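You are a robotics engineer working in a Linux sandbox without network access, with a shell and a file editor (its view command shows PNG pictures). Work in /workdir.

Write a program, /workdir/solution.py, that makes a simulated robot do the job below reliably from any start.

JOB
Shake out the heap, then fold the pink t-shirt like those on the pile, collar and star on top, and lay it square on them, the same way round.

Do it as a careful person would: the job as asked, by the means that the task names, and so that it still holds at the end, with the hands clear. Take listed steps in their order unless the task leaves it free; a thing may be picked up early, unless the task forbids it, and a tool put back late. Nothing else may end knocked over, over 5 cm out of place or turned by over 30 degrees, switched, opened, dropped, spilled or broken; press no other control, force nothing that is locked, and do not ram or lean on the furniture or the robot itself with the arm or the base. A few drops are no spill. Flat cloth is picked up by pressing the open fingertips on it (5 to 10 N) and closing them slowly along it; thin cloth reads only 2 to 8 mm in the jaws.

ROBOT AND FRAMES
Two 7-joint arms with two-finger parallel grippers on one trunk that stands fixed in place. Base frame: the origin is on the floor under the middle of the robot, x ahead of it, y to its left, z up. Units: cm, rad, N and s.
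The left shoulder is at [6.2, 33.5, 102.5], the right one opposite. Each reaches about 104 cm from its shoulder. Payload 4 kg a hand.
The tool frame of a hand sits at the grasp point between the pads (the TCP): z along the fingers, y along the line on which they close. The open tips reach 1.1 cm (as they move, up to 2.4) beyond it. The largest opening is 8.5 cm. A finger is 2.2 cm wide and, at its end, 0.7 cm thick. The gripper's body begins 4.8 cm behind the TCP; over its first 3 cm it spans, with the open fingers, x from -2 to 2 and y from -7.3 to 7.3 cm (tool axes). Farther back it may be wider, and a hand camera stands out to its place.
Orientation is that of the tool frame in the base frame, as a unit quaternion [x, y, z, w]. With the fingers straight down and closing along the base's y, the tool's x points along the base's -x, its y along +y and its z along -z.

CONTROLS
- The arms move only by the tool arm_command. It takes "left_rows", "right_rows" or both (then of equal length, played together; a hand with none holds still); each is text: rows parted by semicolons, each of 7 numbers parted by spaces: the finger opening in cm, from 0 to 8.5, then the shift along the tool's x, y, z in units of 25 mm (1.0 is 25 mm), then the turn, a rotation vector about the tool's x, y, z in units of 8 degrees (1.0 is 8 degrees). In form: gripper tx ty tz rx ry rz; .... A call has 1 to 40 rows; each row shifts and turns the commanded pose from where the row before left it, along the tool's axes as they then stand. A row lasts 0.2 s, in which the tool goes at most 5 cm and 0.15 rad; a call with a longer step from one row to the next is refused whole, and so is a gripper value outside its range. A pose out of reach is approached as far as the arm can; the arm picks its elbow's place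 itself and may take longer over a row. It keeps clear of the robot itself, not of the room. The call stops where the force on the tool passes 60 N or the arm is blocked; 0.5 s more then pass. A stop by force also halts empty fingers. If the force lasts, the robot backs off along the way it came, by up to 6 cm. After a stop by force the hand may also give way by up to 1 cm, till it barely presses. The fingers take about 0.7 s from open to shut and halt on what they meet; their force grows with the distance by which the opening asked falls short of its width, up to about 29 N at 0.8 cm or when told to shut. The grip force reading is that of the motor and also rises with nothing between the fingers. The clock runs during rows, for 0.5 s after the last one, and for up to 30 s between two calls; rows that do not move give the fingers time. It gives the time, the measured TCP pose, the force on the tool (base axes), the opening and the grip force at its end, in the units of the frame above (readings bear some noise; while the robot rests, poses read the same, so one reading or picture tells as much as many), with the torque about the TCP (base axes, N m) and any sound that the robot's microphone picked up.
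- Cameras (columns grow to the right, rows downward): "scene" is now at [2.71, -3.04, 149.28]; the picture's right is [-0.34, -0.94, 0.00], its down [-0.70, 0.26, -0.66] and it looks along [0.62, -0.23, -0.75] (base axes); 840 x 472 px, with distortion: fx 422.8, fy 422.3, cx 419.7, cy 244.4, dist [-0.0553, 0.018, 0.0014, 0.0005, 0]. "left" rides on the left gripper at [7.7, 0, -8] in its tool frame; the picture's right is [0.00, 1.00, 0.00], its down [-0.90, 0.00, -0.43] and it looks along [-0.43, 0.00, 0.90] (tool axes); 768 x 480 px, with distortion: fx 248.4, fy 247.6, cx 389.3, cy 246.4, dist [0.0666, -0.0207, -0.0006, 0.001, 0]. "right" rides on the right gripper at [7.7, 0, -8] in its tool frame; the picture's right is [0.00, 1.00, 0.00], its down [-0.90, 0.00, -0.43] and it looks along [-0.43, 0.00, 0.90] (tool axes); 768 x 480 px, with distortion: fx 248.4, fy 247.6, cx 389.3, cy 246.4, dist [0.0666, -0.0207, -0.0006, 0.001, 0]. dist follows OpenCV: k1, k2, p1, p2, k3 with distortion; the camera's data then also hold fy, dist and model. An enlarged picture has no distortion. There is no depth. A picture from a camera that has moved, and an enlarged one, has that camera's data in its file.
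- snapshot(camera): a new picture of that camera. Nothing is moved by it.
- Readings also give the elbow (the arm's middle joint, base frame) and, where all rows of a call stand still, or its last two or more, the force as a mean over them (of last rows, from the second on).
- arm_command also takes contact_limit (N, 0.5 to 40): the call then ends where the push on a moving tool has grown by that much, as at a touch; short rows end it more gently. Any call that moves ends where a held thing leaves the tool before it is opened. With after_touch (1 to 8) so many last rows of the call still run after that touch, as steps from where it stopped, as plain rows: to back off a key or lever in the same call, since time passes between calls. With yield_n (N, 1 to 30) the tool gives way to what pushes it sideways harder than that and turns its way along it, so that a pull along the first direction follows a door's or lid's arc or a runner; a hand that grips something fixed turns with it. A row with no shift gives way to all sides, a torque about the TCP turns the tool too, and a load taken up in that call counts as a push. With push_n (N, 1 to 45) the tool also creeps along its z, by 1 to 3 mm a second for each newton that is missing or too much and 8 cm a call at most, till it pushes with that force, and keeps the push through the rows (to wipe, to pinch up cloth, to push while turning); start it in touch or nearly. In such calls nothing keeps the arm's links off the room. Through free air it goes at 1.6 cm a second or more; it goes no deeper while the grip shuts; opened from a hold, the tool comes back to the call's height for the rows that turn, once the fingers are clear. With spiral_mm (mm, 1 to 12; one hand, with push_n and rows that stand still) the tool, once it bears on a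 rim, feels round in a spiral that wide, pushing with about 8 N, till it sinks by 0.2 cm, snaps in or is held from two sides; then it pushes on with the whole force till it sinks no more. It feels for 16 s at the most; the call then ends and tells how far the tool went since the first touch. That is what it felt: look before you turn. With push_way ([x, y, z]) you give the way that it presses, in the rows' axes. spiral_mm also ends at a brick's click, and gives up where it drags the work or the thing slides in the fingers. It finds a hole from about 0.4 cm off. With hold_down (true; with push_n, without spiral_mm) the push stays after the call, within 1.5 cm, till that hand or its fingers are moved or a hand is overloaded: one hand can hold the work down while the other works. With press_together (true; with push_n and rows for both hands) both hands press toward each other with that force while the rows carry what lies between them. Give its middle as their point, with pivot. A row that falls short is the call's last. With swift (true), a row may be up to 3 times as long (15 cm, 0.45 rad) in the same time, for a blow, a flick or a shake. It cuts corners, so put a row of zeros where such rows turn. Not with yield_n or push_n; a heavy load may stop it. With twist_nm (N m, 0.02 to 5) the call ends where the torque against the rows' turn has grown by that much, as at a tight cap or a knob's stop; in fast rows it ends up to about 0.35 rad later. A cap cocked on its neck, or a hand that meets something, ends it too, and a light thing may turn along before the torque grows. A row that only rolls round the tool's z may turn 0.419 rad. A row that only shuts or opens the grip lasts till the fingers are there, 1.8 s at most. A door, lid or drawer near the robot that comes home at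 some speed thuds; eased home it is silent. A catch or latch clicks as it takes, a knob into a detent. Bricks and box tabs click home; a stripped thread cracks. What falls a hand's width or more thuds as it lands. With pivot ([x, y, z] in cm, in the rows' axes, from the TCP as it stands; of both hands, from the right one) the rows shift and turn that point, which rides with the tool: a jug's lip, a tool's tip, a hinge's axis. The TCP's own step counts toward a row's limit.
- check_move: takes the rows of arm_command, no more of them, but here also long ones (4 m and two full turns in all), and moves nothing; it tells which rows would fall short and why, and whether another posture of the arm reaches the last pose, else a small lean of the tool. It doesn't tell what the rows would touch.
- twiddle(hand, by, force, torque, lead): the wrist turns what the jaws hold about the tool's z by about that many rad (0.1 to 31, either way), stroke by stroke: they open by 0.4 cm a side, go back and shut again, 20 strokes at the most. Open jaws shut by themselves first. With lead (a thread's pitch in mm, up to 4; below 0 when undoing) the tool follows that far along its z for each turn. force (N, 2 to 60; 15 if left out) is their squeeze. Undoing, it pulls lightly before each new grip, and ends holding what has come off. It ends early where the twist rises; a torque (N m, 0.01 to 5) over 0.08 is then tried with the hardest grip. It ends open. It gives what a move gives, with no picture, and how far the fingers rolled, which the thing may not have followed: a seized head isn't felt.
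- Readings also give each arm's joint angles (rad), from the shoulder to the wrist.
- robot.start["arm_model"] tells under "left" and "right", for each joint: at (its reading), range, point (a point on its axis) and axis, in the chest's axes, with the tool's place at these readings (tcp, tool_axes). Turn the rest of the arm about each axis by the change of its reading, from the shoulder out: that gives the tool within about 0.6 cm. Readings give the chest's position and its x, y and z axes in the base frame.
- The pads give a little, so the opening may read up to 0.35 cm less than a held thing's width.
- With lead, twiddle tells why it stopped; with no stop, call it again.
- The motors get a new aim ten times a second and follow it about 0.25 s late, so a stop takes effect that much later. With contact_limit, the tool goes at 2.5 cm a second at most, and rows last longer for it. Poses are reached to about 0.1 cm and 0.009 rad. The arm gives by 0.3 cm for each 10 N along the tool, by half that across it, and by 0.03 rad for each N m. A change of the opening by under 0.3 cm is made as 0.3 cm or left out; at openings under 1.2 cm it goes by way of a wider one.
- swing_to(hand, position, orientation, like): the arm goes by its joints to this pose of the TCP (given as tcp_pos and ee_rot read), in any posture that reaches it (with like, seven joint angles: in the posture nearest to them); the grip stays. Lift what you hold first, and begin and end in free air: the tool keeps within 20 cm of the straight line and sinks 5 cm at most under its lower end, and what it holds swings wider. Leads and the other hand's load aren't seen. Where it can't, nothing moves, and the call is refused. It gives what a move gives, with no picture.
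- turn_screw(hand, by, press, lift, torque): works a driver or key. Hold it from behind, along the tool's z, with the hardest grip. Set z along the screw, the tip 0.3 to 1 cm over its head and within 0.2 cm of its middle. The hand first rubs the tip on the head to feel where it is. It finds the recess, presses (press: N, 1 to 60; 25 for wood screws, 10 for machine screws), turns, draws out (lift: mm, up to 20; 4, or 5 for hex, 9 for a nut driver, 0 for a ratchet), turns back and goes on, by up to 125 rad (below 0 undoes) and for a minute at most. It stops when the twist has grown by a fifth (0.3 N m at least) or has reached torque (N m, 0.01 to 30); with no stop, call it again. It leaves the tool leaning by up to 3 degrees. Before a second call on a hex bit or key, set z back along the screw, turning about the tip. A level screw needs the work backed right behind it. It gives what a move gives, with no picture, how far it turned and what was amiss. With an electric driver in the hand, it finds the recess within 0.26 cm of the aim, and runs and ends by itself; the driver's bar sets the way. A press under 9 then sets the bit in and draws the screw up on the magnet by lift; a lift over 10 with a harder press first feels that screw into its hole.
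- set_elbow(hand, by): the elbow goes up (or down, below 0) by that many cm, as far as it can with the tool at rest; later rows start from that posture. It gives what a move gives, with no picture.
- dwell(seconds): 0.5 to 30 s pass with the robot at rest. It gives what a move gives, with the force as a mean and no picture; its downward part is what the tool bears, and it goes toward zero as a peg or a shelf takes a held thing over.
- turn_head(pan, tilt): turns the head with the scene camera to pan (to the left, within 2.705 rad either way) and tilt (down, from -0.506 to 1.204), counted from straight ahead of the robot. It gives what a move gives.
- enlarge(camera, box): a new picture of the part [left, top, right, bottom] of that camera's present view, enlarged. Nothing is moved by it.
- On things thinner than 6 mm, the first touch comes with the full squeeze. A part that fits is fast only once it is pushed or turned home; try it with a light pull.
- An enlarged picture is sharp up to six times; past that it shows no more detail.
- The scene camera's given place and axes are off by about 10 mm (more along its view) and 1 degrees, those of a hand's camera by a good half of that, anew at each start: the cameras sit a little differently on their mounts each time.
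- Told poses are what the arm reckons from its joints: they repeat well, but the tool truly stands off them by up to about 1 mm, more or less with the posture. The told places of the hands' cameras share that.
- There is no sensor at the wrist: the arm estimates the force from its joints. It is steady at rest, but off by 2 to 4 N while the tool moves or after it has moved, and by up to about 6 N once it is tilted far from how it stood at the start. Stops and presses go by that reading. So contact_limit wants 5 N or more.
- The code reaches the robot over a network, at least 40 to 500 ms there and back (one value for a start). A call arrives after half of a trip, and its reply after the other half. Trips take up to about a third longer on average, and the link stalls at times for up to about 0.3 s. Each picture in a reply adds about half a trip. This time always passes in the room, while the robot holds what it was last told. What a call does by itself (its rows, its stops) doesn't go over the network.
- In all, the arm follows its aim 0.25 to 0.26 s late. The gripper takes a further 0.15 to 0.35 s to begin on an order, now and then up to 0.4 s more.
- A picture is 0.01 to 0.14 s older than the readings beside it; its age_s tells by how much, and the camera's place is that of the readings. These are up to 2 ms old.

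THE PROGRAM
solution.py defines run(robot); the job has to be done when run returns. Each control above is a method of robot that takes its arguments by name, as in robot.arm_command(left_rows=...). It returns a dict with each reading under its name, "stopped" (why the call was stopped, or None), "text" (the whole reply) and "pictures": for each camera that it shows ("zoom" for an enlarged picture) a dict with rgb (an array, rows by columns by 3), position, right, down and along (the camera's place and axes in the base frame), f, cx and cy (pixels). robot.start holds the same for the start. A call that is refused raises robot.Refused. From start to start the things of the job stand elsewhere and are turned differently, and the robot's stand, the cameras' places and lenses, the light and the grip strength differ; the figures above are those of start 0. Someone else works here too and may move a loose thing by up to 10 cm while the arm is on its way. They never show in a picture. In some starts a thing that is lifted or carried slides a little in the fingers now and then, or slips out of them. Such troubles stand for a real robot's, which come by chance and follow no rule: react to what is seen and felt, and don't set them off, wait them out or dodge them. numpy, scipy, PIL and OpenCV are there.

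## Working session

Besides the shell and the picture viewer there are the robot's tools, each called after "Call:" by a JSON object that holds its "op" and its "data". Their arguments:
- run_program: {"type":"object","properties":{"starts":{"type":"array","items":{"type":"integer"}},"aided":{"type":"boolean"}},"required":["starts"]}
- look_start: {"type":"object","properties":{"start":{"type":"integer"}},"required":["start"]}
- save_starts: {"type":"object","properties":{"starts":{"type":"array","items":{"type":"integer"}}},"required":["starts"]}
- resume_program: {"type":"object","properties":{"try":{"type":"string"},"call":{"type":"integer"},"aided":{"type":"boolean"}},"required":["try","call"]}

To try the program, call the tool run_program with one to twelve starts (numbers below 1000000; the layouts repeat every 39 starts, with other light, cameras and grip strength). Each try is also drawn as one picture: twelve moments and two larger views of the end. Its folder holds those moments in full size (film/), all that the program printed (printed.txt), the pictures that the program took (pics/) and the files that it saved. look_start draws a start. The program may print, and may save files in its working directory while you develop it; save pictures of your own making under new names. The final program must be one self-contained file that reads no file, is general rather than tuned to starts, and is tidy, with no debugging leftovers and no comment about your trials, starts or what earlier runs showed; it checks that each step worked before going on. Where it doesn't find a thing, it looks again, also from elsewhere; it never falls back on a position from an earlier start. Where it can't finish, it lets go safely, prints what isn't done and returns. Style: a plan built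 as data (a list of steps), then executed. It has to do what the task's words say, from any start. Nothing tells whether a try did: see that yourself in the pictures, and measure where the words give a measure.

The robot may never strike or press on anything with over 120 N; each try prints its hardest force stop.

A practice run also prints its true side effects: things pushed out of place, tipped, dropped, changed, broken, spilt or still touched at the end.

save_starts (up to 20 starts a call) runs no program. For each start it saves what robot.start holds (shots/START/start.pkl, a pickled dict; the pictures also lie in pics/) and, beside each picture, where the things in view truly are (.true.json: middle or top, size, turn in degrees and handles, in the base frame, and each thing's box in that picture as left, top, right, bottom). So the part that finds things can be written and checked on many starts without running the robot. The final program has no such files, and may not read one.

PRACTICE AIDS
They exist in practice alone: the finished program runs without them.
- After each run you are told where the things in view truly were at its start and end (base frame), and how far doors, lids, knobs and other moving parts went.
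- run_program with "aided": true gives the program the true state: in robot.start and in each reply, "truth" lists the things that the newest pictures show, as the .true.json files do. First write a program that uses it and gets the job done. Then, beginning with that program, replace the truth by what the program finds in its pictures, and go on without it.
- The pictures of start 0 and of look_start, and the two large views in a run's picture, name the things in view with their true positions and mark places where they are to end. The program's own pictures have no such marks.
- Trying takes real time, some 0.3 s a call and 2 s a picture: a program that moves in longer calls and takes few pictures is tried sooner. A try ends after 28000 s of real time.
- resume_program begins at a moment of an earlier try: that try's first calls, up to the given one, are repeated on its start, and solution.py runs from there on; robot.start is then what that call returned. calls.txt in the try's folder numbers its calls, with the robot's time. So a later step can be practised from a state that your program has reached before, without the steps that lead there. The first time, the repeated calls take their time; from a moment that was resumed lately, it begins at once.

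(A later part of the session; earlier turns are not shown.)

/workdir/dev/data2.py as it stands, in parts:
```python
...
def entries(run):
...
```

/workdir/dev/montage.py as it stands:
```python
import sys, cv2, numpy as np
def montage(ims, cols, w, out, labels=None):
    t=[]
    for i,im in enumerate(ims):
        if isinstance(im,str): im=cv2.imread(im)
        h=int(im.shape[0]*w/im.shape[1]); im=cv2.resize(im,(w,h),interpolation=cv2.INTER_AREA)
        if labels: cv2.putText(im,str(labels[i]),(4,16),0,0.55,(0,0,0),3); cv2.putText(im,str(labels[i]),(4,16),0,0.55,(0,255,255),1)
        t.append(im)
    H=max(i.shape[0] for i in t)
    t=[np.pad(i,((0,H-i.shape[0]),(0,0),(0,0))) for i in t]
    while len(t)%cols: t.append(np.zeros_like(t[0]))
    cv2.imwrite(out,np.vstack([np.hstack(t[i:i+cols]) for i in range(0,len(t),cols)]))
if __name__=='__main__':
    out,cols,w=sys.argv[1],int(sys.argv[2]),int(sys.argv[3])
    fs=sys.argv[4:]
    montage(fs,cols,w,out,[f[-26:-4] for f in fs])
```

```bash
cd /workdir/dev && python - <<'E'
import data2,cv2,numpy as np
from montage import montage
E=[e for e in data2.entries('/workdir/runs/012_start50') if e['cam']=='scene' and 47<=e['call']<=76]
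ims=[cv2.imread(e['file']) for e in E]; 
for e in E: print(e['call'],e['kind'],e['C'].tolist())
montage(ims[:9],3,660,'../view/s50.png',[str(e['call']) for e in E[:9]])
E
grep -v "^  [TP]" ../runs/012_start50/log.txt | sed -n '/^#53/,/^#76/p' | cut -c1-220;  grep -v "^  [TP]\|^#" ../runs/012_start47/log.txt | tail -22 | cut -c1-200
```

```text
47 snapshot [[82.6, -27.4, 77.2], [85.1, 2.5, 77.9], [52.5, 12.8, 78.6], [55.6, -30.8, 78.6]]
52 snapshot [[68.1, 12.6, 94.5], [64.0, 10.5, 123.9], [63.0, -22.0, 123.1], [70.9, -12.2, 86.5]]
55 snapshot [[45.8, -35.2, 58.5], [47.1, -48.9, 74.1], [46.3, -43.0, 108.7], [55.5, -27.8, 77.4]]
60 snapshot [[64.7, 7.4, 91.3], [62.0, -23.0, 93.8], [62.7, -23.2, 126.4], [61.7, 13.3, 122.8]]
63 snapshot [[51.1, -20.9, 77.4], [62.2, -48.2, 77.2], [45.9, -41.8, 108.3], [46.1, -38.8, 64.9]]
66 snapshot [[55.5, -9.3, 80.1], [62.0, -4.5, 95.5], [63.3, -8.0, 128.3], [62.9, -10.8, 88.2]]
69 snapshot [[55.1, -12.0, 77.8], [62.2, -35.6, 78.0], [52.4, -43.0, 109.8], [60.1, -24.8, 77.2]]
71 enlarge [[48.8, -40.3, 32.7], [50.9, -39.9, 49.1], [54.1, -51.3, 78.5], [50.4, -52.0, 38.4]]
74 snapshot [[50.8, -37.1, 57.6], [50.2, -35.2, 73.6], [52.1, -40.7, 109.4], [47.3, -46.5, 64.9]]
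75 enlarge [[50.0, -37.2, 57.5], [50.2, -35.2, 73.6], [52.2, -41.3, 109.3], [47.2, -44.9, 64.7]]
#53 t=137.7 n=27 real=193  l:[57.62, -3.65, 116.25] g8.51 F[-0.3, 2.9, 4.7] q[1.33, -0.394] r:[50.1, -45.24, 111.13] g8.51 F[-0.5, 1.2, -1.3] q[1.173, 0.796]
SURVEY 474.94 [40.0, -60.0] [60.0, -26.0]
STEP spread it face down 137.7
SHOWS 1 1.0 2.55 73.05
SHOWS 3 1.0 2.29 142.24
PAIR False [(-1.2, 'corners')]
PINCH {'left': ([56.9, -30.1], [0.1, -0.64, -0.77], -81), 'right': ([53.3, -53.7], [0.17, -0.03, -0.98], -8)}
#56 t=143.5 n=14 real=95  l:[56.69, -28.28, 79.69] g0.41 F[-3.0, 2.5, 7.3] q[0.435, 0.864] r:[54.07, -53.49, 79.89] g0.78 F[-1.0, 1.7, 9.6] q[0.48, 0.241]
   MISSED 1.23 {'left': [56.6, -28.6, 79.5], 'right': [52.9, -53.6, 79.5]} []
#57 t=146.4 n=9 real=71  l:[62.89, 4.95, 125.52] g0.37 F[-1.3, 2.7, 2.8] q[1.522, -0.206] r:[63.16, -15.85, 125.67] g0.78 F[-1.7, 1.0, -1.5] q[1.408, -0.134]
#58 t=150.3 n=8 real=58  l:[63.03, 12.88, 125.56] g0.37 F[-0.5, 2.2, 1.4] q[1.583, -0.066] r:[63.27, -23.89, 125.57] g0.78 F[-1.1, 1.5, -1.1] q[1.508, 0.042]
SPAN 34.84
#59 t=153.3 n=6 real=37  l:[63.1, 12.4, 125.61] g0.37 F[-1.1, 3.3, 1.1] q[1.59, -0.079] r:[63.28, -23.4, 125.65] g0.7 F[-1.7, 1.0, -1.3] q[1.513, 0.023]
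HANG 34.25 False
#61 t=160.1 n=27 real=104  l:[57.53, -3.61, 116.39] g8.51 F[0.3, 2.4, 2.6] q[1.33, -0.417] r:[50.06, -45.26, 111.15] g8.51 F[-1.6, 1.3, -0.5] q[1.182, 0.812]
SURVEY 633.81 [40.0, -60.0] [62.75, -21.25]
STEP spread it face down 160.1
SHOWS 1 1.0 2.64 16.2
SHOWS 3 1.0 1.4 -173.34
SINGLE False []
PINCH {'right': ([53.0, -58.0], [0.0, 0.0, -1.0], -58)}
#64 t=165.7 n=14 real=138  l:[49.67, 35.44, 111.38] g8.51 F[-1.0, 2.5, 3.5] q[1.152, 0.607] r:[54.3, -58.07, 79.94] g0.59 F[-0.1, 2.9, 13.4] q[0.878, -0.188]
   MISSED 1.44 {'left': [49.7, 35.1, 111.3], 'right': [53.0, -58.0, 79.3]} []
#65 t=170.7 n=14 real=73  l:[45.72, 41.38, 111.36] g8.47 F[-0.1, 1.5, 2.9] q[1.187, 0.805] r:[60.98, -8.78, 129.63] g0.41 F[-1.3, 1.1, -1.7] q[1.342, 0.061]
HANG 55.5 False
#67 t=178.3 n=25 real=76  l:[57.56, -3.63, 116.28] g8.47 F[-0.3, 2.8, 3.2] q[1.335, -0.435] r:[50.08, -45.34, 111.04] g8.51 F[-1.8, 1.4, -0.8] q[1.197, 0.876]
SURVEY 642.5 [40.0, -60.0] [61.75, -12.25]
STEP spread it face down 178.3
SHOWS 1 1.0 2.47 72.72
SHOWS 3 1.0 1.58 176.62
PAIR False [(-1.2, 'corners')]
PINCH {'left': ([54.7, -15.3], [0.25, -0.43, -0.87], -60), 'right': ([53.3, -51.1], [0.17, -0.02, -0.98], -6)}
#70 t=183.0 n=13 real=53  l:[54.14, -13.95, 79.57] g0.0 F[-4.4, 1.0, 8.0] q[0.234, 0.288] r:[54.0, -51.13, 79.91] g0.55 F[0.3, 2.6, 9.8] q[0.49, 0.576]
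   MISSED 1.17 {'left': [54.1, -14.3, 79.6], 'right': [52.9, -51.1, 79.5]} []
TROUBLE a hand has no cloth in it
#72 t=186.7 n=11 real=34  l:[57.59, -3.63, 116.23] g8.51 F[0.2, 2.9, 3.0] q[1.333, -0.429] r:[50.03, -45.32, 111.07] g8.51 F[-1.1, 0.9, -2.3] q[1.197, 0.885]
SURVEY 297.31 [40.0, -60.0] [51.75, -27.75]
STEP spread it face down 186.7
SHOWS 1 1.0 2.07 90.05
SHOWS 3 1.0 2.08 162.34
TROUBLE no part of the shirt lies on the table
#76 t=188.8 n=2 real=10  l:[57.62, -3.63, 116.19] g8.51 F[0.2, 2.9, 2.4] q[1.333, -0.429] r:[50.05, -45.33, 111.06] g8.51 F[-1.0, 0.8, -2.4] q[1.199, 0.885]
EDGES right [4.9, 8.3, 10.9, 11.1, 5.9, 1.8, 0.9, 0.1, -0.4, -1.2, -1.7, -2.2] 43.4 [0.8, 0.8]
STEP turn the left corner in 218.5
PINCH {'left': ([89.6, 10.0], [0.49, -0.11, -0.87], -8)}
SURVEY 949.44 [49.25, -23.0] [92.25, 15.5]
EDGES left [5.9, 9.8, 8.5, 6.7, 4.1, 2.7, 1.2, 0.9, 0.3, -0.0, -0.5, -1.0] 43.1 [1.1, 1.3]
EDGES right [4.9, 8.2, 10.8, 11.2, 6.8, 1.9, 0.9, 0.3, -0.2, -1.1, -1.7, -2.2] 43.1 [1.1, 1.3]
EDGES left [5.9, 9.8, 8.5, 6.7, 4.1, 2.7, 1.2, 0.9, 0.3, -0.0, -0.5, -1.0] 43.1 [1.1, 1.3]
EDGES right [4.9, 8.2, 10.8, 11.2, 6.8, 1.9, 0.9, 0.3, -0.2, -1.1, -1.7, -2.2] 43.1 [1.1, 1.3]
STEP fold the right side in 227.6
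PINCH {'right': ([62.3, -20.6], [0.0, 0.03, -1.0], 0)}
EDGE [8.6, 9.1, 9.6, 9.6, 9.8, 9.8, 9.8, 9.8, 9.8]
FLAP right -1.8 1.3
EDGE [7.6, 7.6, 8.3, 8.8, 9.1, 9.1, 9.0, 9.0, 9.5]
FLAP right -4.01 0.55
EDGE [7.1, 7.6, 7.9, 8.3, 8.6, 8.6, 8.5, 8.8, 9.0]
FLAP right -4.94 0.05
SURVEY 791.12 [49.25, -11.0] [92.25, 15.5]
EDGES left [5.9, 9.8, 8.6, 6.7, 4.1, 2.7, 1.2, 0.9, 0.3, -0.0, -0.5, -1.0] 43.1 [0.8, 1.3]
EDGES right [-1.5, -1.0, -0.6, -0.3, 0.2, 0.1, 0.1, 0.1, -0.4, -0.9, -1.5, -2.2] 43.1 [0.8, 1.3]
EDGES left [5.9, 9.8, 8.6, 6.7, 4.1, 2.7, 1.2, 0.9, 0.3, -0.0, -0.5, -1.0] 43.1 [0.8, 1.3]
EDGES right [-1.5, -1.0, -0.6, -0.3, 0.2, 0.1, 0.1, 0.1, -0.4, -0.9, -1.5, -2.2] 43.1 [0.8, 1.3]
TROUBLE back to spreading from fold the right side in
```

```bash
cd /workdir; wc -l src/*.py; cat src/build.py; cat /tmp/ed1.py; cat src/a_base.py
```

```text
  270 src/a_base.py
  291 src/b_see.py
    6 src/build.py
  710 src/c_job.py
 1277 total
import sys,re
s=''.join(open(f'/workdir/src/{n}.py').read() for n in ('a_base','b_see','c_job'))
if 'final' in sys.argv:
    s=''.join(l for l in s.splitlines(True) if not l.rstrip().endswith('#D'))
    s=re.sub(r'\n{4,}','\n\n\n',s); s=re.sub(r'\n\n\n(    def |    # -|    @)',r'\n\n\1',s)
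open('/workdir/solution.py','w').write(s)
import re
def sub(f,a,b,n=1):
    s=open(f).read(); assert s.count(a)>=1,(f,a); assert n==0 or s.count(a)==n,(f,a,s.count(a)); open(f,'w').write(s.replace(a,b))
A,B,C=('/workdir/src/'+n+'.py' for n in('a_base','b_see','c_job'))
"""Shake out the pink t-shirt, fold it like those on the pile and lay it on them.

Lengths are in cm and angles in degrees, in the robot's base frame.
"""
import itertools
import os, time  #D
from collections import namedtuple

import cv2
import numpy as np
from scipy import ndimage, optimize
from scipy.spatial.transform import Rotation

HANDS = ("left", "right")
SIDE = {"left": 1, "right": -1}
OTHER = {"left": "right", "right": "left"}
UP = np.array([0.0, 0.0, 1.0])

# The fixed furniture: the table's top and front edge, the back of its free part,
# and the boxes (low corner, high corner) that the hands keep out of.
TABLE, FRONT, BACK = 77.0, 50.0, 93.5
EXTRACTOR = ((73.5, -58.0, TABLE), (95.0, -29.5, TABLE + 7))
MIRROR = ((83.0, 21.0, TABLE), (105.0, 70.0, TABLE + 55))
SUNDRIES = ((BACK, -70.0, TABLE), (110.0, 70.0, TABLE + 5))

_log = open("log.txt", "w") if "runs" in os.getcwd() else None  #D
def log(*a): print(*[np.round(v, 2).tolist() if isinstance(v, (np.ndarray, float, np.floating)) else v for v in a], file=_log, flush=True)  #D
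START = int(os.getcwd().split("start")[-1]) if _log else int(os.environ.get("START", 0))  #D


class Trouble(Exception):
    """A step has not had the result that it should have."""


# ---------------------------------------------------------------- geometry

def unit(vector):
    return np.asarray(vector, float) / max(np.linalg.norm(vector), 1e-9)


def way(angle):
    return np.array([np.cos(np.radians(angle)), np.sin(np.radians(angle))])


def bearing(vector):
    return float(np.degrees(np.arctan2(vector[1], vector[0])))


def wrap(angle):
    return (angle + 180) % 360 - 180


def distance(a, b):
    return np.linalg.norm(np.subtract(a, b), axis=-1)


class Frame(namedtuple("Frame", "origin angle")):
    """Axes on the table: along the angle, and to the left of it."""

    @property
    def along(self):
        return way(self.angle)

    @property
    def across(self):
        return way(self.angle + 90)

    def place(self, points):
        return self.origin + np.asarray(points) @ np.array([self.along, self.across])

    def measure(self, points):
        return (np.asarray(points) - self.origin) @ np.array([self.along, self.across]).T


# ---------------------------------------------------------------- poses of the hands

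Pose = namedtuple("Pose", "pos rot gap")
Leg = namedtuple("Leg", "poses pace")  # hand -> Pose, and the most cm in one row
FAST, BRISK, GENTLE = 12.0, 6.0, 3.0
UPPER_ARM, FOREARM, WRIST_TO_TCP, WRIST_REACH = 42.1, 31.4, 31.0, 70.5


def shoulder(hand):
    return np.array([6.2, 33.5 * SIDE[hand], 102.5])


def aimed(fingers, camera_side):
    """The tool's orientation from the way its fingers point and the side its camera is on."""
    z = unit(fingers)
    x = unit(camera_side - (camera_side @ z) * z)
    return Rotation.from_matrix(np.column_stack([x, np.cross(z, x), z]))


def slanted(heading, lean, tilt=0.0):
    """Fingers that lean from straight down towards the heading, and tilt to the left of it."""
    return np.r_[np.tan(np.radians(lean)) * way(heading) + np.tan(np.radians(tilt)) * way(heading + 90), -1]


def facing(heading, lean, tilt=0.0):
    return aimed(slanted(heading, lean, tilt), np.r_[way(heading), 0])


def tips_at(xy, z, rot, gap=0.0):
    """The pose with the middle of the finger tips over xy and their lowest corner at z."""
    length = np.sqrt(5.7 ** 2 - (gap / 2 - 0.55) ** 2) - 3.3
    x_axis, y_axis, z_axis = rot.as_matrix().T
    drop = 1.1 * abs(x_axis[2]) + (gap / 2 + 0.7) * abs(y_axis[2])
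    return Pose(np.r_[xy, z + drop] - length * z_axis, rot, gap)


def raised(pose, height):
    return pose._replace(pos=pose.pos + height * UP)


def wrist(pose):
    return pose.pos - pose.rot.apply([0, 0, WRIST_TO_TCP])


def elbow(hand, pose):
    line = wrist(pose) - shoulder(hand)
    span = min(np.linalg.norm(line), UPPER_ARM + FOREARM)
    along = (UPPER_ARM ** 2 - FOREARM ** 2 + span ** 2) / (2 * span)
    lift = np.sqrt(max(UPPER_ARM ** 2 - along ** 2, 0))
    line = unit(line)
    return shoulder(hand) + along * line + lift * unit(UP - line[2] * line)


def in_reach(hand, pose):
    return distance(wrist(pose), shoulder(hand)) < WRIST_REACH


def across_chest(hand, pose):
    """Whether the arm would have to reach so far to the other side that it meets the trunk."""
    return SIDE[hand] * bearing(wrist(pose) - shoulder(hand)) < -42


def reaching(hand, xy, z, fingers, camera_side, gap=0.0):
    """Like tips_at, but the fingers swing away from the shoulder as far as reach demands."""
    outward = unit(np.r_[xy, z] - shoulder(hand))
    for share in np.arange(0, 4, 0.04):
        pose = tips_at(xy, z, aimed(unit(fingers) + share * outward, camera_side), gap)
        if in_reach(hand, pose):
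            break
    return pose


def carrying(hand, xy, z, heading, lean, tilt=0.0):
    return reaching(hand, xy, z, slanted(heading, lean, tilt), np.r_[way(heading), 0])


# Balls (x, y, z, radius) in the tool's frame that cover the gripper, its camera and the wrist.
HAND_BALLS = np.array([(0, -2.3, 1.2, 1.3), (0, 2.3, 1.2, 1.3), (0, -2, -1, 1.6), (0, 2, -1, 1.6), (0, -4, -6, 2.4), (0, 4, -6, 2.4),
                       (7.7, -3, -9.5, 2.3), (7.7, 3, -9.5, 2.3), *((0, 0, -back, 4.7) for back in (11, 16, 21, 26, 31))])


def balls(hand, pose):
    centres = np.vstack([pose.pos + pose.rot.apply(HAND_BALLS[:, :3]), np.linspace(wrist(pose), elbow(hand, pose), 7)])
    return centres, np.r_[HAND_BALLS[:, 3], np.full(7, 5.2)]


def gap_between(first, second):
    return (distance(first[0][:, None], second[0]) - first[1][:, None] - second[1]).min()


def gap_to_boxes(body, boxes):
    centres, radii = body
    return min((distance(centres, np.clip(centres, low, high)) - radii).min() for low, high in boxes)


def between(start, end, share):
    turn = (start.rot.inv() * end.rot).as_rotvec()
    return Pose(start.pos + share * (end.pos - start.pos), start.rot * Rotation.from_rotvec(share * turn), end.gap)


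def clearance(start, legs):
    """The least distance between the two arms on their way through the legs."""
    least = np.inf
    for leg in legs:
        end = {**start, **leg.poses}
        for share in np.linspace(0.125, 1, 8):
            least = min(least, gap_between(*(balls(h, between(start[h], end[h], share)) for h in HANDS)))
        start = end
    return least


class Arms:
    """Plays legs of motion, and keeps track of the poses that the robot was told."""

    def __init__(self, robot):
        self.robot = robot
        self.reading = robot.start
        self.told = {hand: self.measured(hand, min(robot.start[hand + "_finger_gap"], 8.5)) for hand in HANDS}
        self.count = 0  #D

    def call(self, control, **arguments):
        began = time.time()  #D
        reply = getattr(self.robot, control)(**arguments)
        if "left_tcp_pos" in reply:
            self.reading = reply
        self.count += 1  #D
        for q in (reply.get("truth") or []) if reply.get("pictures") else []:  #D
            if q["name"] == "pink t-shirt": log("  T", self.count, arguments.get("camera"), q["own_corners"], q["neck"], q["lies_open"], q["top_z"], {k: v for k, v in q.items() if k not in ("name", "own_corners", "neck", "lies_open", "top_z", "box", "centre")})  #D
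        if control not in ("snapshot", "enlarge"): log(f"#{self.count} t={reply.get('time_s')} n={next((len(v.split(';')) for k, v in arguments.items() if 'rows' in k), 0)} real={time.time() - began:.0f} {(reply.get('stopped') or '')[:70]}", *(f"{h[0]}:{reply.get(h + '_tcp_pos')} g{reply.get(h + '_finger_gap')} F{reply.get(h + '_contact_force')} q{reply.get(h + '_joint angles')[5:]}" for h in HANDS if h + "_rows" in arguments))  #D
        else: log("  P", self.count, control, arguments.get("camera"))  #D
        return reply

    def measured(self, hand, gap):
        return Pose(np.array(self.reading[hand + "_tcp_pos"], float), Rotation.from_quat(self.reading[hand + "_ee_rot"]), gap)

    def holding(self):
        return [hand for hand in HANDS if self.told[hand].gap == 0 and self.reading[hand + "_finger_gap"] > 0.1]

    def rows(self, leg, hands):
        goals = {hand: leg.poses.get(hand, self.told[hand]) for hand in hands}
        turns = {hand: (self.told[hand].rot.inv() * goals[hand].rot).as_rotvec() for hand in hands}
        length = max(max(distance(goals[hand].pos, self.told[hand].pos), np.linalg.norm(turns[hand]) / 0.033) for hand in hands)
        count = max(1, int(np.ceil(length / leg.pace)))
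        for index in range(count):
            row = {}
            for hand in hands:
                start, turn = self.told[hand], turns[hand] / count
                shift = (start.rot * Rotation.from_rotvec(turn * index)).inv().apply(goals[hand].pos - start.pos) / count
                row[hand] = np.r_[goals[hand].gap, shift / 2.5, np.degrees(turn) / 8]
            yield row
        self.told.update(goals)

    def play(self, legs, **options):
        """Runs the legs; False if the robot stopped on the way."""
        hands = [hand for hand in HANDS if any(hand in leg.poses for leg in legs)]
        rows = [row for leg in legs for row in self.rows(leg, hands)]
        for first in range(0, len(rows), 40):
            part = rows[first:first + 40]
            texts = {hand + "_rows": ";".join(" ".join(f"{value:.4f}" for value in row[hand]) for row in part) for hand in hands}
            swift = any(np.linalg.norm(row[hand][1:4]) > 1.99 or np.linalg.norm(row[hand][4:]) > 1.07 for row in part for hand in hands)
            reply = self.call("arm_command", **texts, **options, **({"swift": True} if swift else {}))
            stopped = reply["stopped"] or "out of reach" in reply["text"]
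            if stopped:
                break
        missed = max(distance(self.measured(hand, 0).pos, self.told[hand].pos) for hand in hands)
        if missed > 1.1 and "contact_limit" not in options or "out of reach" in reply["text"]: log("   MISSED", missed, {h: np.round(self.told[h].pos, 1).tolist() for h in hands}, [l for l in reply["text"].splitlines() if "reach" in l])  #D
        twist = max((self.measured(h, 0).rot.inv() * self.told[h].rot).magnitude() for h in hands)  #D
        if twist > 0.05: log("   TWIST", twist)  #D
        if stopped or missed > 2.5:
            for hand in hands:
                shut = self.reading[hand + "_finger_gap"] < 2
                self.told[hand] = self.measured(hand, 0.0 if shut else min(self.reading[hand + "_finger_gap"], 8.5))
            return False
        return True

    def move(self, legs):
        if not self.play(legs):
            raise Trouble("an arm stopped on its way, or the cloth slipped")

    def swing(self, hand, pose, like):
        """Takes the hand to the pose by the arm's joints, into a posture like the given one."""
        self.call("swing_to", hand=hand, position=pose.pos.tolist(), orientation=pose.rot.as_quat().tolist(), like=like)
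        log("SWING", hand, self.reading[hand + "_joint angles"], self.reading[hand + "_tcp_pos"])  #D
        self.told[hand] = self.measured(hand, self.told[hand].gap)

    def route(self, start, goals):
        """Legs to the goals: both arms at once, or one after the other where they would meet."""
        orders = [[Leg(goals, FAST)]]
        if len(goals) == 2:
            orders += [[Leg({hand: goals[hand]}, FAST) for hand in order] for order in (HANDS, HANDS[::-1])]
        return max(orders, key=lambda legs: min(clearance(start, legs), 4.0))

    def look(self, camera):
        return self.call("snapshot", camera=camera)["pictures"][camera]
```

```bash
cd /workdir; cat src/b_see.py
```

```text
# ---------------------------------------------------------------- pictures

CELL = 0.25
GRID = np.stack(np.meshgrid(np.arange(40, 100, CELL), np.arange(-60, 60, CELL), indexing="ij"), -1)


def axes(picture):
    return np.array([picture["right"], picture["down"], picture["along"]], float).T


def remounted(picture, error):
    """The picture with its camera shifted by error[:3] and turned by error[3:] hundredths of a radian."""
    right, down, along = (axes(picture) @ Rotation.from_rotvec(error[3:] / 100).as_matrix()).T
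    return dict(picture, position=picture["position"] + axes(picture) @ error[:3], right=right, down=down, along=along)


def pixels(picture, points):
    local = (points - np.asarray(picture["position"])) @ axes(picture)
    depth = np.maximum(local[..., 2], 1e-3)
    x, y = local[..., 0] / depth, local[..., 1] / depth
    r2 = np.minimum(x * x + y * y, 4)
    k1, k2, p1, p2 = picture["dist"][:4]
    radial = 1 + k1 * r2 + k2 * r2 * r2
    column = picture["cx"] + picture["f"] * (x * radial + 2 * p1 * x * y + p2 * (r2 + 2 * x * x))
    row = picture["cy"] + picture["fy"] * (y * radial + p1 * (r2 + 2 * y * y) + 2 * p2 * x * y)
    return np.where((r2 > 3.6)[..., None], -1e4, np.stack([column, row], -1)).astype(np.float32)


def sample(picture, points):
    """The colours that the picture shows at a grid of points in space; black where it doesn't see them."""
    return cv2.remap(picture["rgb"], pixels(picture, points), None, cv2.INTER_LINEAR)


def from_above(picture, z):
    return sample(picture, np.dstack([GRID, np.full(GRID.shape[:2], z)]))


def colours(rgb):
    """Masks of the shirts' pink and of the stars' cream."""
    hue, saturation, value = cv2.split(cv2.cvtColor(cv2.GaussianBlur(rgb, (0, 0), 1).astype(np.float32) / 255, cv2.COLOR_RGB2HSV))
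    hue = wrap(hue)
    return ((hue > -55) & (hue < 6) & (saturation > 0.22) & (value > 0.12),
            (hue > 22) & (hue < 80) & (saturation > 0.08) & (saturation < 0.5) & (value > 0.3))


def morphed(mask, operation, radius):
    size = 2 * round(radius / CELL) + 1
    return cv2.morphologyEx(mask.astype(np.uint8), operation, cv2.getStructuringElement(cv2.MORPH_ELLIPSE, (size, size))) > 0


def blobs(mask, least):
    """The mask's connected parts of at least that area, the largest first."""
    labels, _ = ndimage.label(mask)
    areas = np.bincount(labels.ravel())[1:] * CELL ** 2
    return [labels == index + 1 for index in np.argsort(-areas) if areas[index] >= least]


def area(mask):
    return mask.sum() * CELL ** 2


def mount_error(pictures):
    """How a hand's camera sits off its told place, from the points that its pictures have in common."""
    found = []
    for picture in pictures:
        grey = cv2.resize(cv2.cvtColor(from_above(picture, TABLE), cv2.COLOR_RGB2GRAY), None, fx=2, fy=2, interpolation=cv2.INTER_CUBIC)
        keys, looks = cv2.SIFT_create(1500, contrastThreshold=0.015).detectAndCompute(grey, cv2.erode(np.uint8(grey > 0), np.ones((9, 9))))
        spots = GRID[0, 0] + (np.array([key.pt[::-1] for key in keys]).reshape(-1, 2) - 0.5) / 2 * CELL
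        found.append(((np.c_[spots, np.full(len(spots), TABLE)] - picture["position"]) @ axes(picture), looks))
    matches = []
    for i, j in itertools.combinations(range(len(pictures)), 2):
        if min(len(found[i][0]), len(found[j][0])) > 1:
            pairs = cv2.BFMatcher().knnMatch(found[i][1], found[j][1], k=2)
            pairs = [best for best, second in pairs if best.distance < 0.78 * second.distance]
            matches.append((i, j, found[i][0][[pair.queryIdx for pair in pairs]], found[j][0][[pair.trainIdx for pair in pairs]]))

    def misses(error):
        """By how much the two rays of each match miss each other."""
        cameras = [remounted(picture, error) for picture in pictures]
        normals = [(np.cross(a @ axes(cameras[i]).T, b @ axes(cameras[j]).T), cameras[j]["position"] - cameras[i]["position"])
                   for i, j, a, b in matches]
        return np.concatenate([[]] + [normal @ base / (np.linalg.norm(normal, axis=1) + 1e-6) for normal, base in normals])

    def residuals(error, scale):
        miss = misses(error)[near] / scale
        return np.r_[np.sign(miss) * np.sqrt(np.log1p(miss ** 2)), error[:3] / 0.5, error[3:]]

    error = np.zeros(6)
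    near = abs(misses(error)) < 3
    for scale in (1.0, 0.4, 0.15):
        error = optimize.least_squares(residuals, error, args=(scale,)).x
    log("mount", error, near.sum(), (abs(misses(error)) < 0.25).sum())  #D
    if (abs(misses(error)) < 0.25).sum() < 40:
        raise Trouble("the camera's pictures have too little in common")
    return error


def trace(corners, spacing):
    corners = np.array(corners, float)
    sides = [np.linspace(a, b, max(1, round(distance(a, b) / spacing)), endpoint=False) for a, b in zip(corners, corners[1:])]
    return np.concatenate(sides + [corners[-1:]])


def patch(downs, acrosses):
    return np.array(list(itertools.product(downs, acrosses)), float)


# Parts of a flat t-shirt, as (down from the collar, across): a stretch of its outline, points that
# lie within it, and the misfit up to which an outline counts as showing that part.
Pattern = namedtuple("Pattern", "line body limit")
LENGTH, HALF_WIDTH, COLLAR_TIPS = 44.5, 15.3, 1.0
NECKLINE = [(4.6, -13.6), (0.3, -5.2), (1.4, -2), (1.4, 2), (0.3, 5.2), (4.6, 13.6)]
HEM = Pattern(trace([(30, -HALF_WIDTH), (LENGTH, -HALF_WIDTH), (LENGTH, HALF_WIDTH), (30, HALF_WIDTH)], 1.5),
              patch((27, 32, 37, 42), (-12, -6, 0, 6, 12)), 0.55)
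SLEEVE = Pattern(trace([(5.5, -15), *NECKLINE[1:], (11.5, 24.7), (19.8, 19), (18.6, 15.5), (26, 15.5)], 1.2),
                 np.vstack([patch((7, 11), (-10, -5, 0, 5, 10)), patch((15, 19), (0, 6, 12))]), 0.5)
NECK = Pattern(trace(NECKLINE, 0.7), patch((8, 12), (-6, 0, 6)), 0.4)
TOPS = (SLEEVE, Pattern(SLEEVE.line * (1, -1), SLEEVE.body * (1, -1), SLEEVE.limit),
        Pattern(trace([(7.5, -18), *NECKLINE, (7.5, 18)], 1.0), patch((8, 12), (-12, -6, 0, 6, 12)), 0.36))


class Outline:
    """A piece of cloth as seen from above."""

    def __init__(self, pink, cream=False):
        self.mask = ndimage.binary_fill_holes(pink)
        self.star = area(self.mask & ~pink & cream) > 0.7
        self.points = GRID[self.mask]
        self.depths = CELL * np.where(self.mask, ndimage.distance_transform_edt(self.mask) - 0.5,
                                      0.5 - ndimage.distance_transform_edt(~self.mask))
        contour = max(cv2.findContours(self.mask.astype(np.uint8), cv2.RETR_EXTERNAL, cv2.CHAIN_APPROX_NONE)[0], key=len)
        self.rim = GRID[contour[:, 0, 1], contour[:, 0, 0]]

    def depth(self, points):
        """How far the points lie within the outline."""
        cells = np.moveaxis((np.asarray(points) - GRID[0, 0]) / CELL, -1, 0)
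        return ndimage.map_coordinates(self.depths, cells, order=1, mode="nearest")

    def edge(self, point, direction):
        """How far it is from the point to the outline, going in that direction."""
        steps = np.arange(0, 60, 0.1)
        return steps[np.argmax(self.depth(point + steps[:, None] * direction) < 0)]

    def misfits(self, pattern, trials):
        """The pattern's misfit, as a share of its limit, in each trial frame (x, y, angle in thirds)."""
        x, y, turn = np.atleast_2d(trials).T[..., None]
        cos, sin = np.cos(np.radians(3 * turn)), np.sin(np.radians(3 * turn))
        line, body = (self.depth(np.stack([x + cos * a - sin * b, y + sin * a + cos * b], -1)) for a, b in (pattern.line.T, pattern.body.T))
        return (np.minimum(abs(line), 3).mean(1) + np.clip(1 - body, 0, 3).mean(1)) / pattern.limit

    def fit(self, pattern, frame):
        """The least misfit of the pattern near that frame, and the frame that has it."""
        start = np.r_[frame.origin, frame.angle / 3]
        best = optimize.minimize(lambda trial: self.misfits(pattern, trial)[0], start, method="Nelder-Mead",
                                 options=dict(initial_simplex=start + np.eye(4, 3), xatol=0.05, fatol=0.004))
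        return best.fun, Frame(best.x[:2], wrap(3 * best.x[2]))

    def match(self, pattern, about=None):
        """Like fit, but tries the pattern all round the outline: turned every way, or about as given."""
        angles = np.arange(0, 360, 6.0) if about is None else about + np.arange(-18, 19, 6.0)
        anchors = np.array([Frame(0, angle).place(pattern.line[len(pattern.line) // 2]) for angle in angles])
        trials = np.concatenate([np.c_[point - anchors, angles / 3] for point in self.rim[::5]])
        starts = []
        for trial in trials[np.argsort(self.misfits(pattern, trials))[:40]]:
            if all(distance(trial, start) > 5 for start in starts):
                starts.append(trial)
        return min((self.fit(pattern, Frame(start[:2], 3 * start[2])) for start in starts[:3]), key=lambda fit: fit[0])

    def box(self):
        """The rectangle that its sides follow: a frame in the middle that runs away from the robot, length and width."""
        slope_x, slope_y = np.gradient(ndimage.gaussian_filter(self.mask.astype(float), 1 / CELL))
        slopes = slope_x + 1j * slope_y
        frame = Frame(self.points.mean(0), np.degrees(np.angle((slopes ** 4).sum())) / 4)
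        half = np.percentile(abs(frame.measure(self.points)), 95, axis=0)
        shares = np.linspace(-0.7, 0.7, 9)
        far, near = (np.median([self.edge(frame.place((0, share * half[1])), sign * frame.along) for share in shares]) for sign in (1, -1))
        left, right = (np.median([self.edge(frame.place((share * half[0], 0)), sign * frame.across) for share in shares]) for sign in (1, -1))
        return Frame(frame.place(((far - near) / 2, (left - right) / 2)), frame.angle), far + near, left + right

    def near(self, point, depth=1.3):
        """The place nearest to the point where the fingers can press the cloth on the table."""
        places = self.points[(self.depths[self.mask] >= depth) & (self.points[:, 0] > FRONT + 2)]
        if not len(places):
            raise Trouble("no part of the shirt lies on the table")
        return places[np.argmin(distance(places, point))]

    def corner(self, point, inward):
        """The place to pinch the corner that lies about at the point."""
        close = distance(self.rim, point) < distance(self.rim, point).min() + 4
        return self.near(self.rim[close][np.argmin(self.rim[close] @ inward)] + 2.0 * inward, 1.0)

    def straight(self, first, second):
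        """Whether an edge of the cloth runs along the line between two pinching places."""
        return abs(self.depth(np.linspace(first, second, 15)) - 1.2).max() < 1.5

    def tips(self):
        """The outline's corners, the sharpest first, each as a place to pinch it and the way into the cloth."""
        cover = np.array([(distance(self.points, point) < 4.5).sum() for point in self.rim[::2]]) * CELL ** 2 / (np.pi * 4.5 ** 2)
        corners = []
        for index in np.argsort(cover):
            point = self.rim[::2][index]
            if (cover[index] < 0.38 or len(corners) < 2) and all(distance(point, other) > 6 for other in corners):
                corners.append(point)
        inwards = [unit(self.points[distance(self.points, point) < 5].mean(0) - point) for point in corners]
        return [(self.near(point + 2.2 * inward, 0.8), inward) for point, inward in zip(corners, inwards)]


# The frame has its origin in the middle of the top shirt and runs towards the collar.
Pile = namedtuple("Pile", "frame length width top star rim")


def starred_blob(picture, z):
    """The squarest pink thing on the table with a star on it, and that star, as masks."""
    pink, _ = colours(from_above(picture, z))
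    found = []
    for blob in blobs(pink & (GRID[..., 0] < MIRROR[0][0] + 2), 250):
        whole = ndimage.binary_fill_holes(blob)
        squareness = area(whole) / np.prod(cv2.minAreaRect(np.float32(GRID[whole]))[1])
        stars = blobs(whole & ~blob, 20)
        if stars and squareness > 0.76:
            found.append((squareness, whole, stars[0]))
    if not found:
        raise Trouble("the pile is not in view")
    return max(found, key=lambda thing: thing[0])[1:]


def pile_top(first, second):
    """The height at which two pictures agree on the place of the pile's star."""
    heights = TABLE + 2, TABLE + 6
    low, high = (np.subtract(*(GRID[starred_blob(picture, z)[1]].mean(0) for picture in (first, second))) for z in heights)
    return heights[0] + (heights[1] - heights[0]) * (low @ (low - high)) / ((low - high) @ (low - high))


def find_pile(picture, top):
    """The pile, from a picture taken from above it."""
    whole, star = starred_blob(picture, top - 1)
    outline = Outline(whole)
    frame, length, width = outline.box()
    log("pile", frame.origin, frame.angle, length, width, top, "star", frame.measure(GRID[star].mean(0)), area(star))  #D
    return Pile(frame, length, width, top, GRID[star].mean(0), outline.rim)


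def pile_corners(pile, margin=0.0):
    return pile.frame.place(patch((-1, 1), (-1, 1)) * (pile.length / 2 + margin, pile.width / 2 + margin))


def stacked_neatly(before, after):
    """Whether the pile has grown by a shirt that lies like the one below it, with nothing sticking out."""
    edges = abs(before.frame.measure(pile_corners(after)) - before.frame.measure(pile_corners(before))).max()
    size = max(abs(after.length - before.length), abs(after.width - before.width))
    along, across = after.frame.measure(after.rim).T
    sticks_out = max(abs(across).max() - after.width / 2, -along.min() - after.length / 2, along.max() - after.length / 2 - COLLAR_TIPS)
    star = abs(before.frame.measure(after.star) - before.frame.measure(before.star))
    log("NEAT? rise", after.top - before.top, "edges", edges, "size", after.length - before.length, after.width - before.width, "sticks", sticks_out, "star", before.frame.measure(after.star) - before.frame.measure(before.star), "centre", before.frame.measure(after.frame.origin), "turn", after.frame.angle - before.frame.angle)  #D
    return 1.0 < after.top - before.top < 4.6 and edges < 2.3 and size < 2.3 and sticks_out < 1.4 and star[0] < 2.3 and star[1] < 1.8


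def pile_shadow(pile, picture):
    """What the pile covers of the table in a picture, as a mask."""
    corners = pile_corners(pile, 1.0)
    eye = np.asarray(picture["position"])
    cast = eye[:2] + (corners - eye[:2]) * (eye[2] - TABLE) / (eye[2] - pile.top)
    cells = np.int32(np.rint((np.vstack([corners, cast]) - GRID[0, 0]) / CELL))[:, ::-1]
    return cv2.fillConvexPoly(np.zeros(GRID.shape[:2], np.uint8), cv2.convexHull(np.ascontiguousarray(cells)), 1) > 0


def find_shirt(picture, pile, height=0.5):
    """The outline of the loose shirt, or None."""
    pink, cream = colours(from_above(picture, TABLE + height))
    x, y = GRID[..., 0], GRID[..., 1]
    pink &= ~pile_shadow(pile, picture) & (x < BACK + 2)
    pink &= ~((x > EXTRACTOR[0][0]) & (y < EXTRACTOR[1][1])) & ~((x > MIRROR[0][0]) & (y > MIRROR[0][1]))
    found = blobs(morphed(pink, cv2.MORPH_OPEN, 0.3), 100)
    return Outline(found[0], cream) if found else None


def hanging(picture, tips):
    """How far the cloth hangs below the finger tips (a list of points), and whether its star shows."""
    x, y, z = np.mean(tips, axis=0)
    half = np.ptp(np.array(tips)[:, 1]) / 2 + (3 if len(tips) == 2 else 12)
    ys, zs = np.meshgrid(np.arange(y - half, y + half, CELL), np.arange(z + 3, TABLE - 5, -CELL))
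    pink, cream = colours(sample(picture, np.dstack([np.full_like(ys, x), ys, zs])))
    found = blobs(morphed(pink, cv2.MORPH_OPEN, 0.75), 60)
    if not found:
        return 0.0, False
    flanked = np.maximum.accumulate(found[0], axis=1) & np.maximum.accumulate(found[0][:, ::-1], axis=1)[:, ::-1]
    top = np.argmax(found[0][:, abs(ys[0] - y) < 8].mean(axis=1) > 0.5)
    star = flanked & cream & (abs(ys - y) < 8) & (zs < zs[top, 0]) & (zs > zs[found[0]].min() + 4)
    return z - zs[found[0]].min(), bool(blobs(morphed(star, cv2.MORPH_OPEN, 0.75), 8))
```

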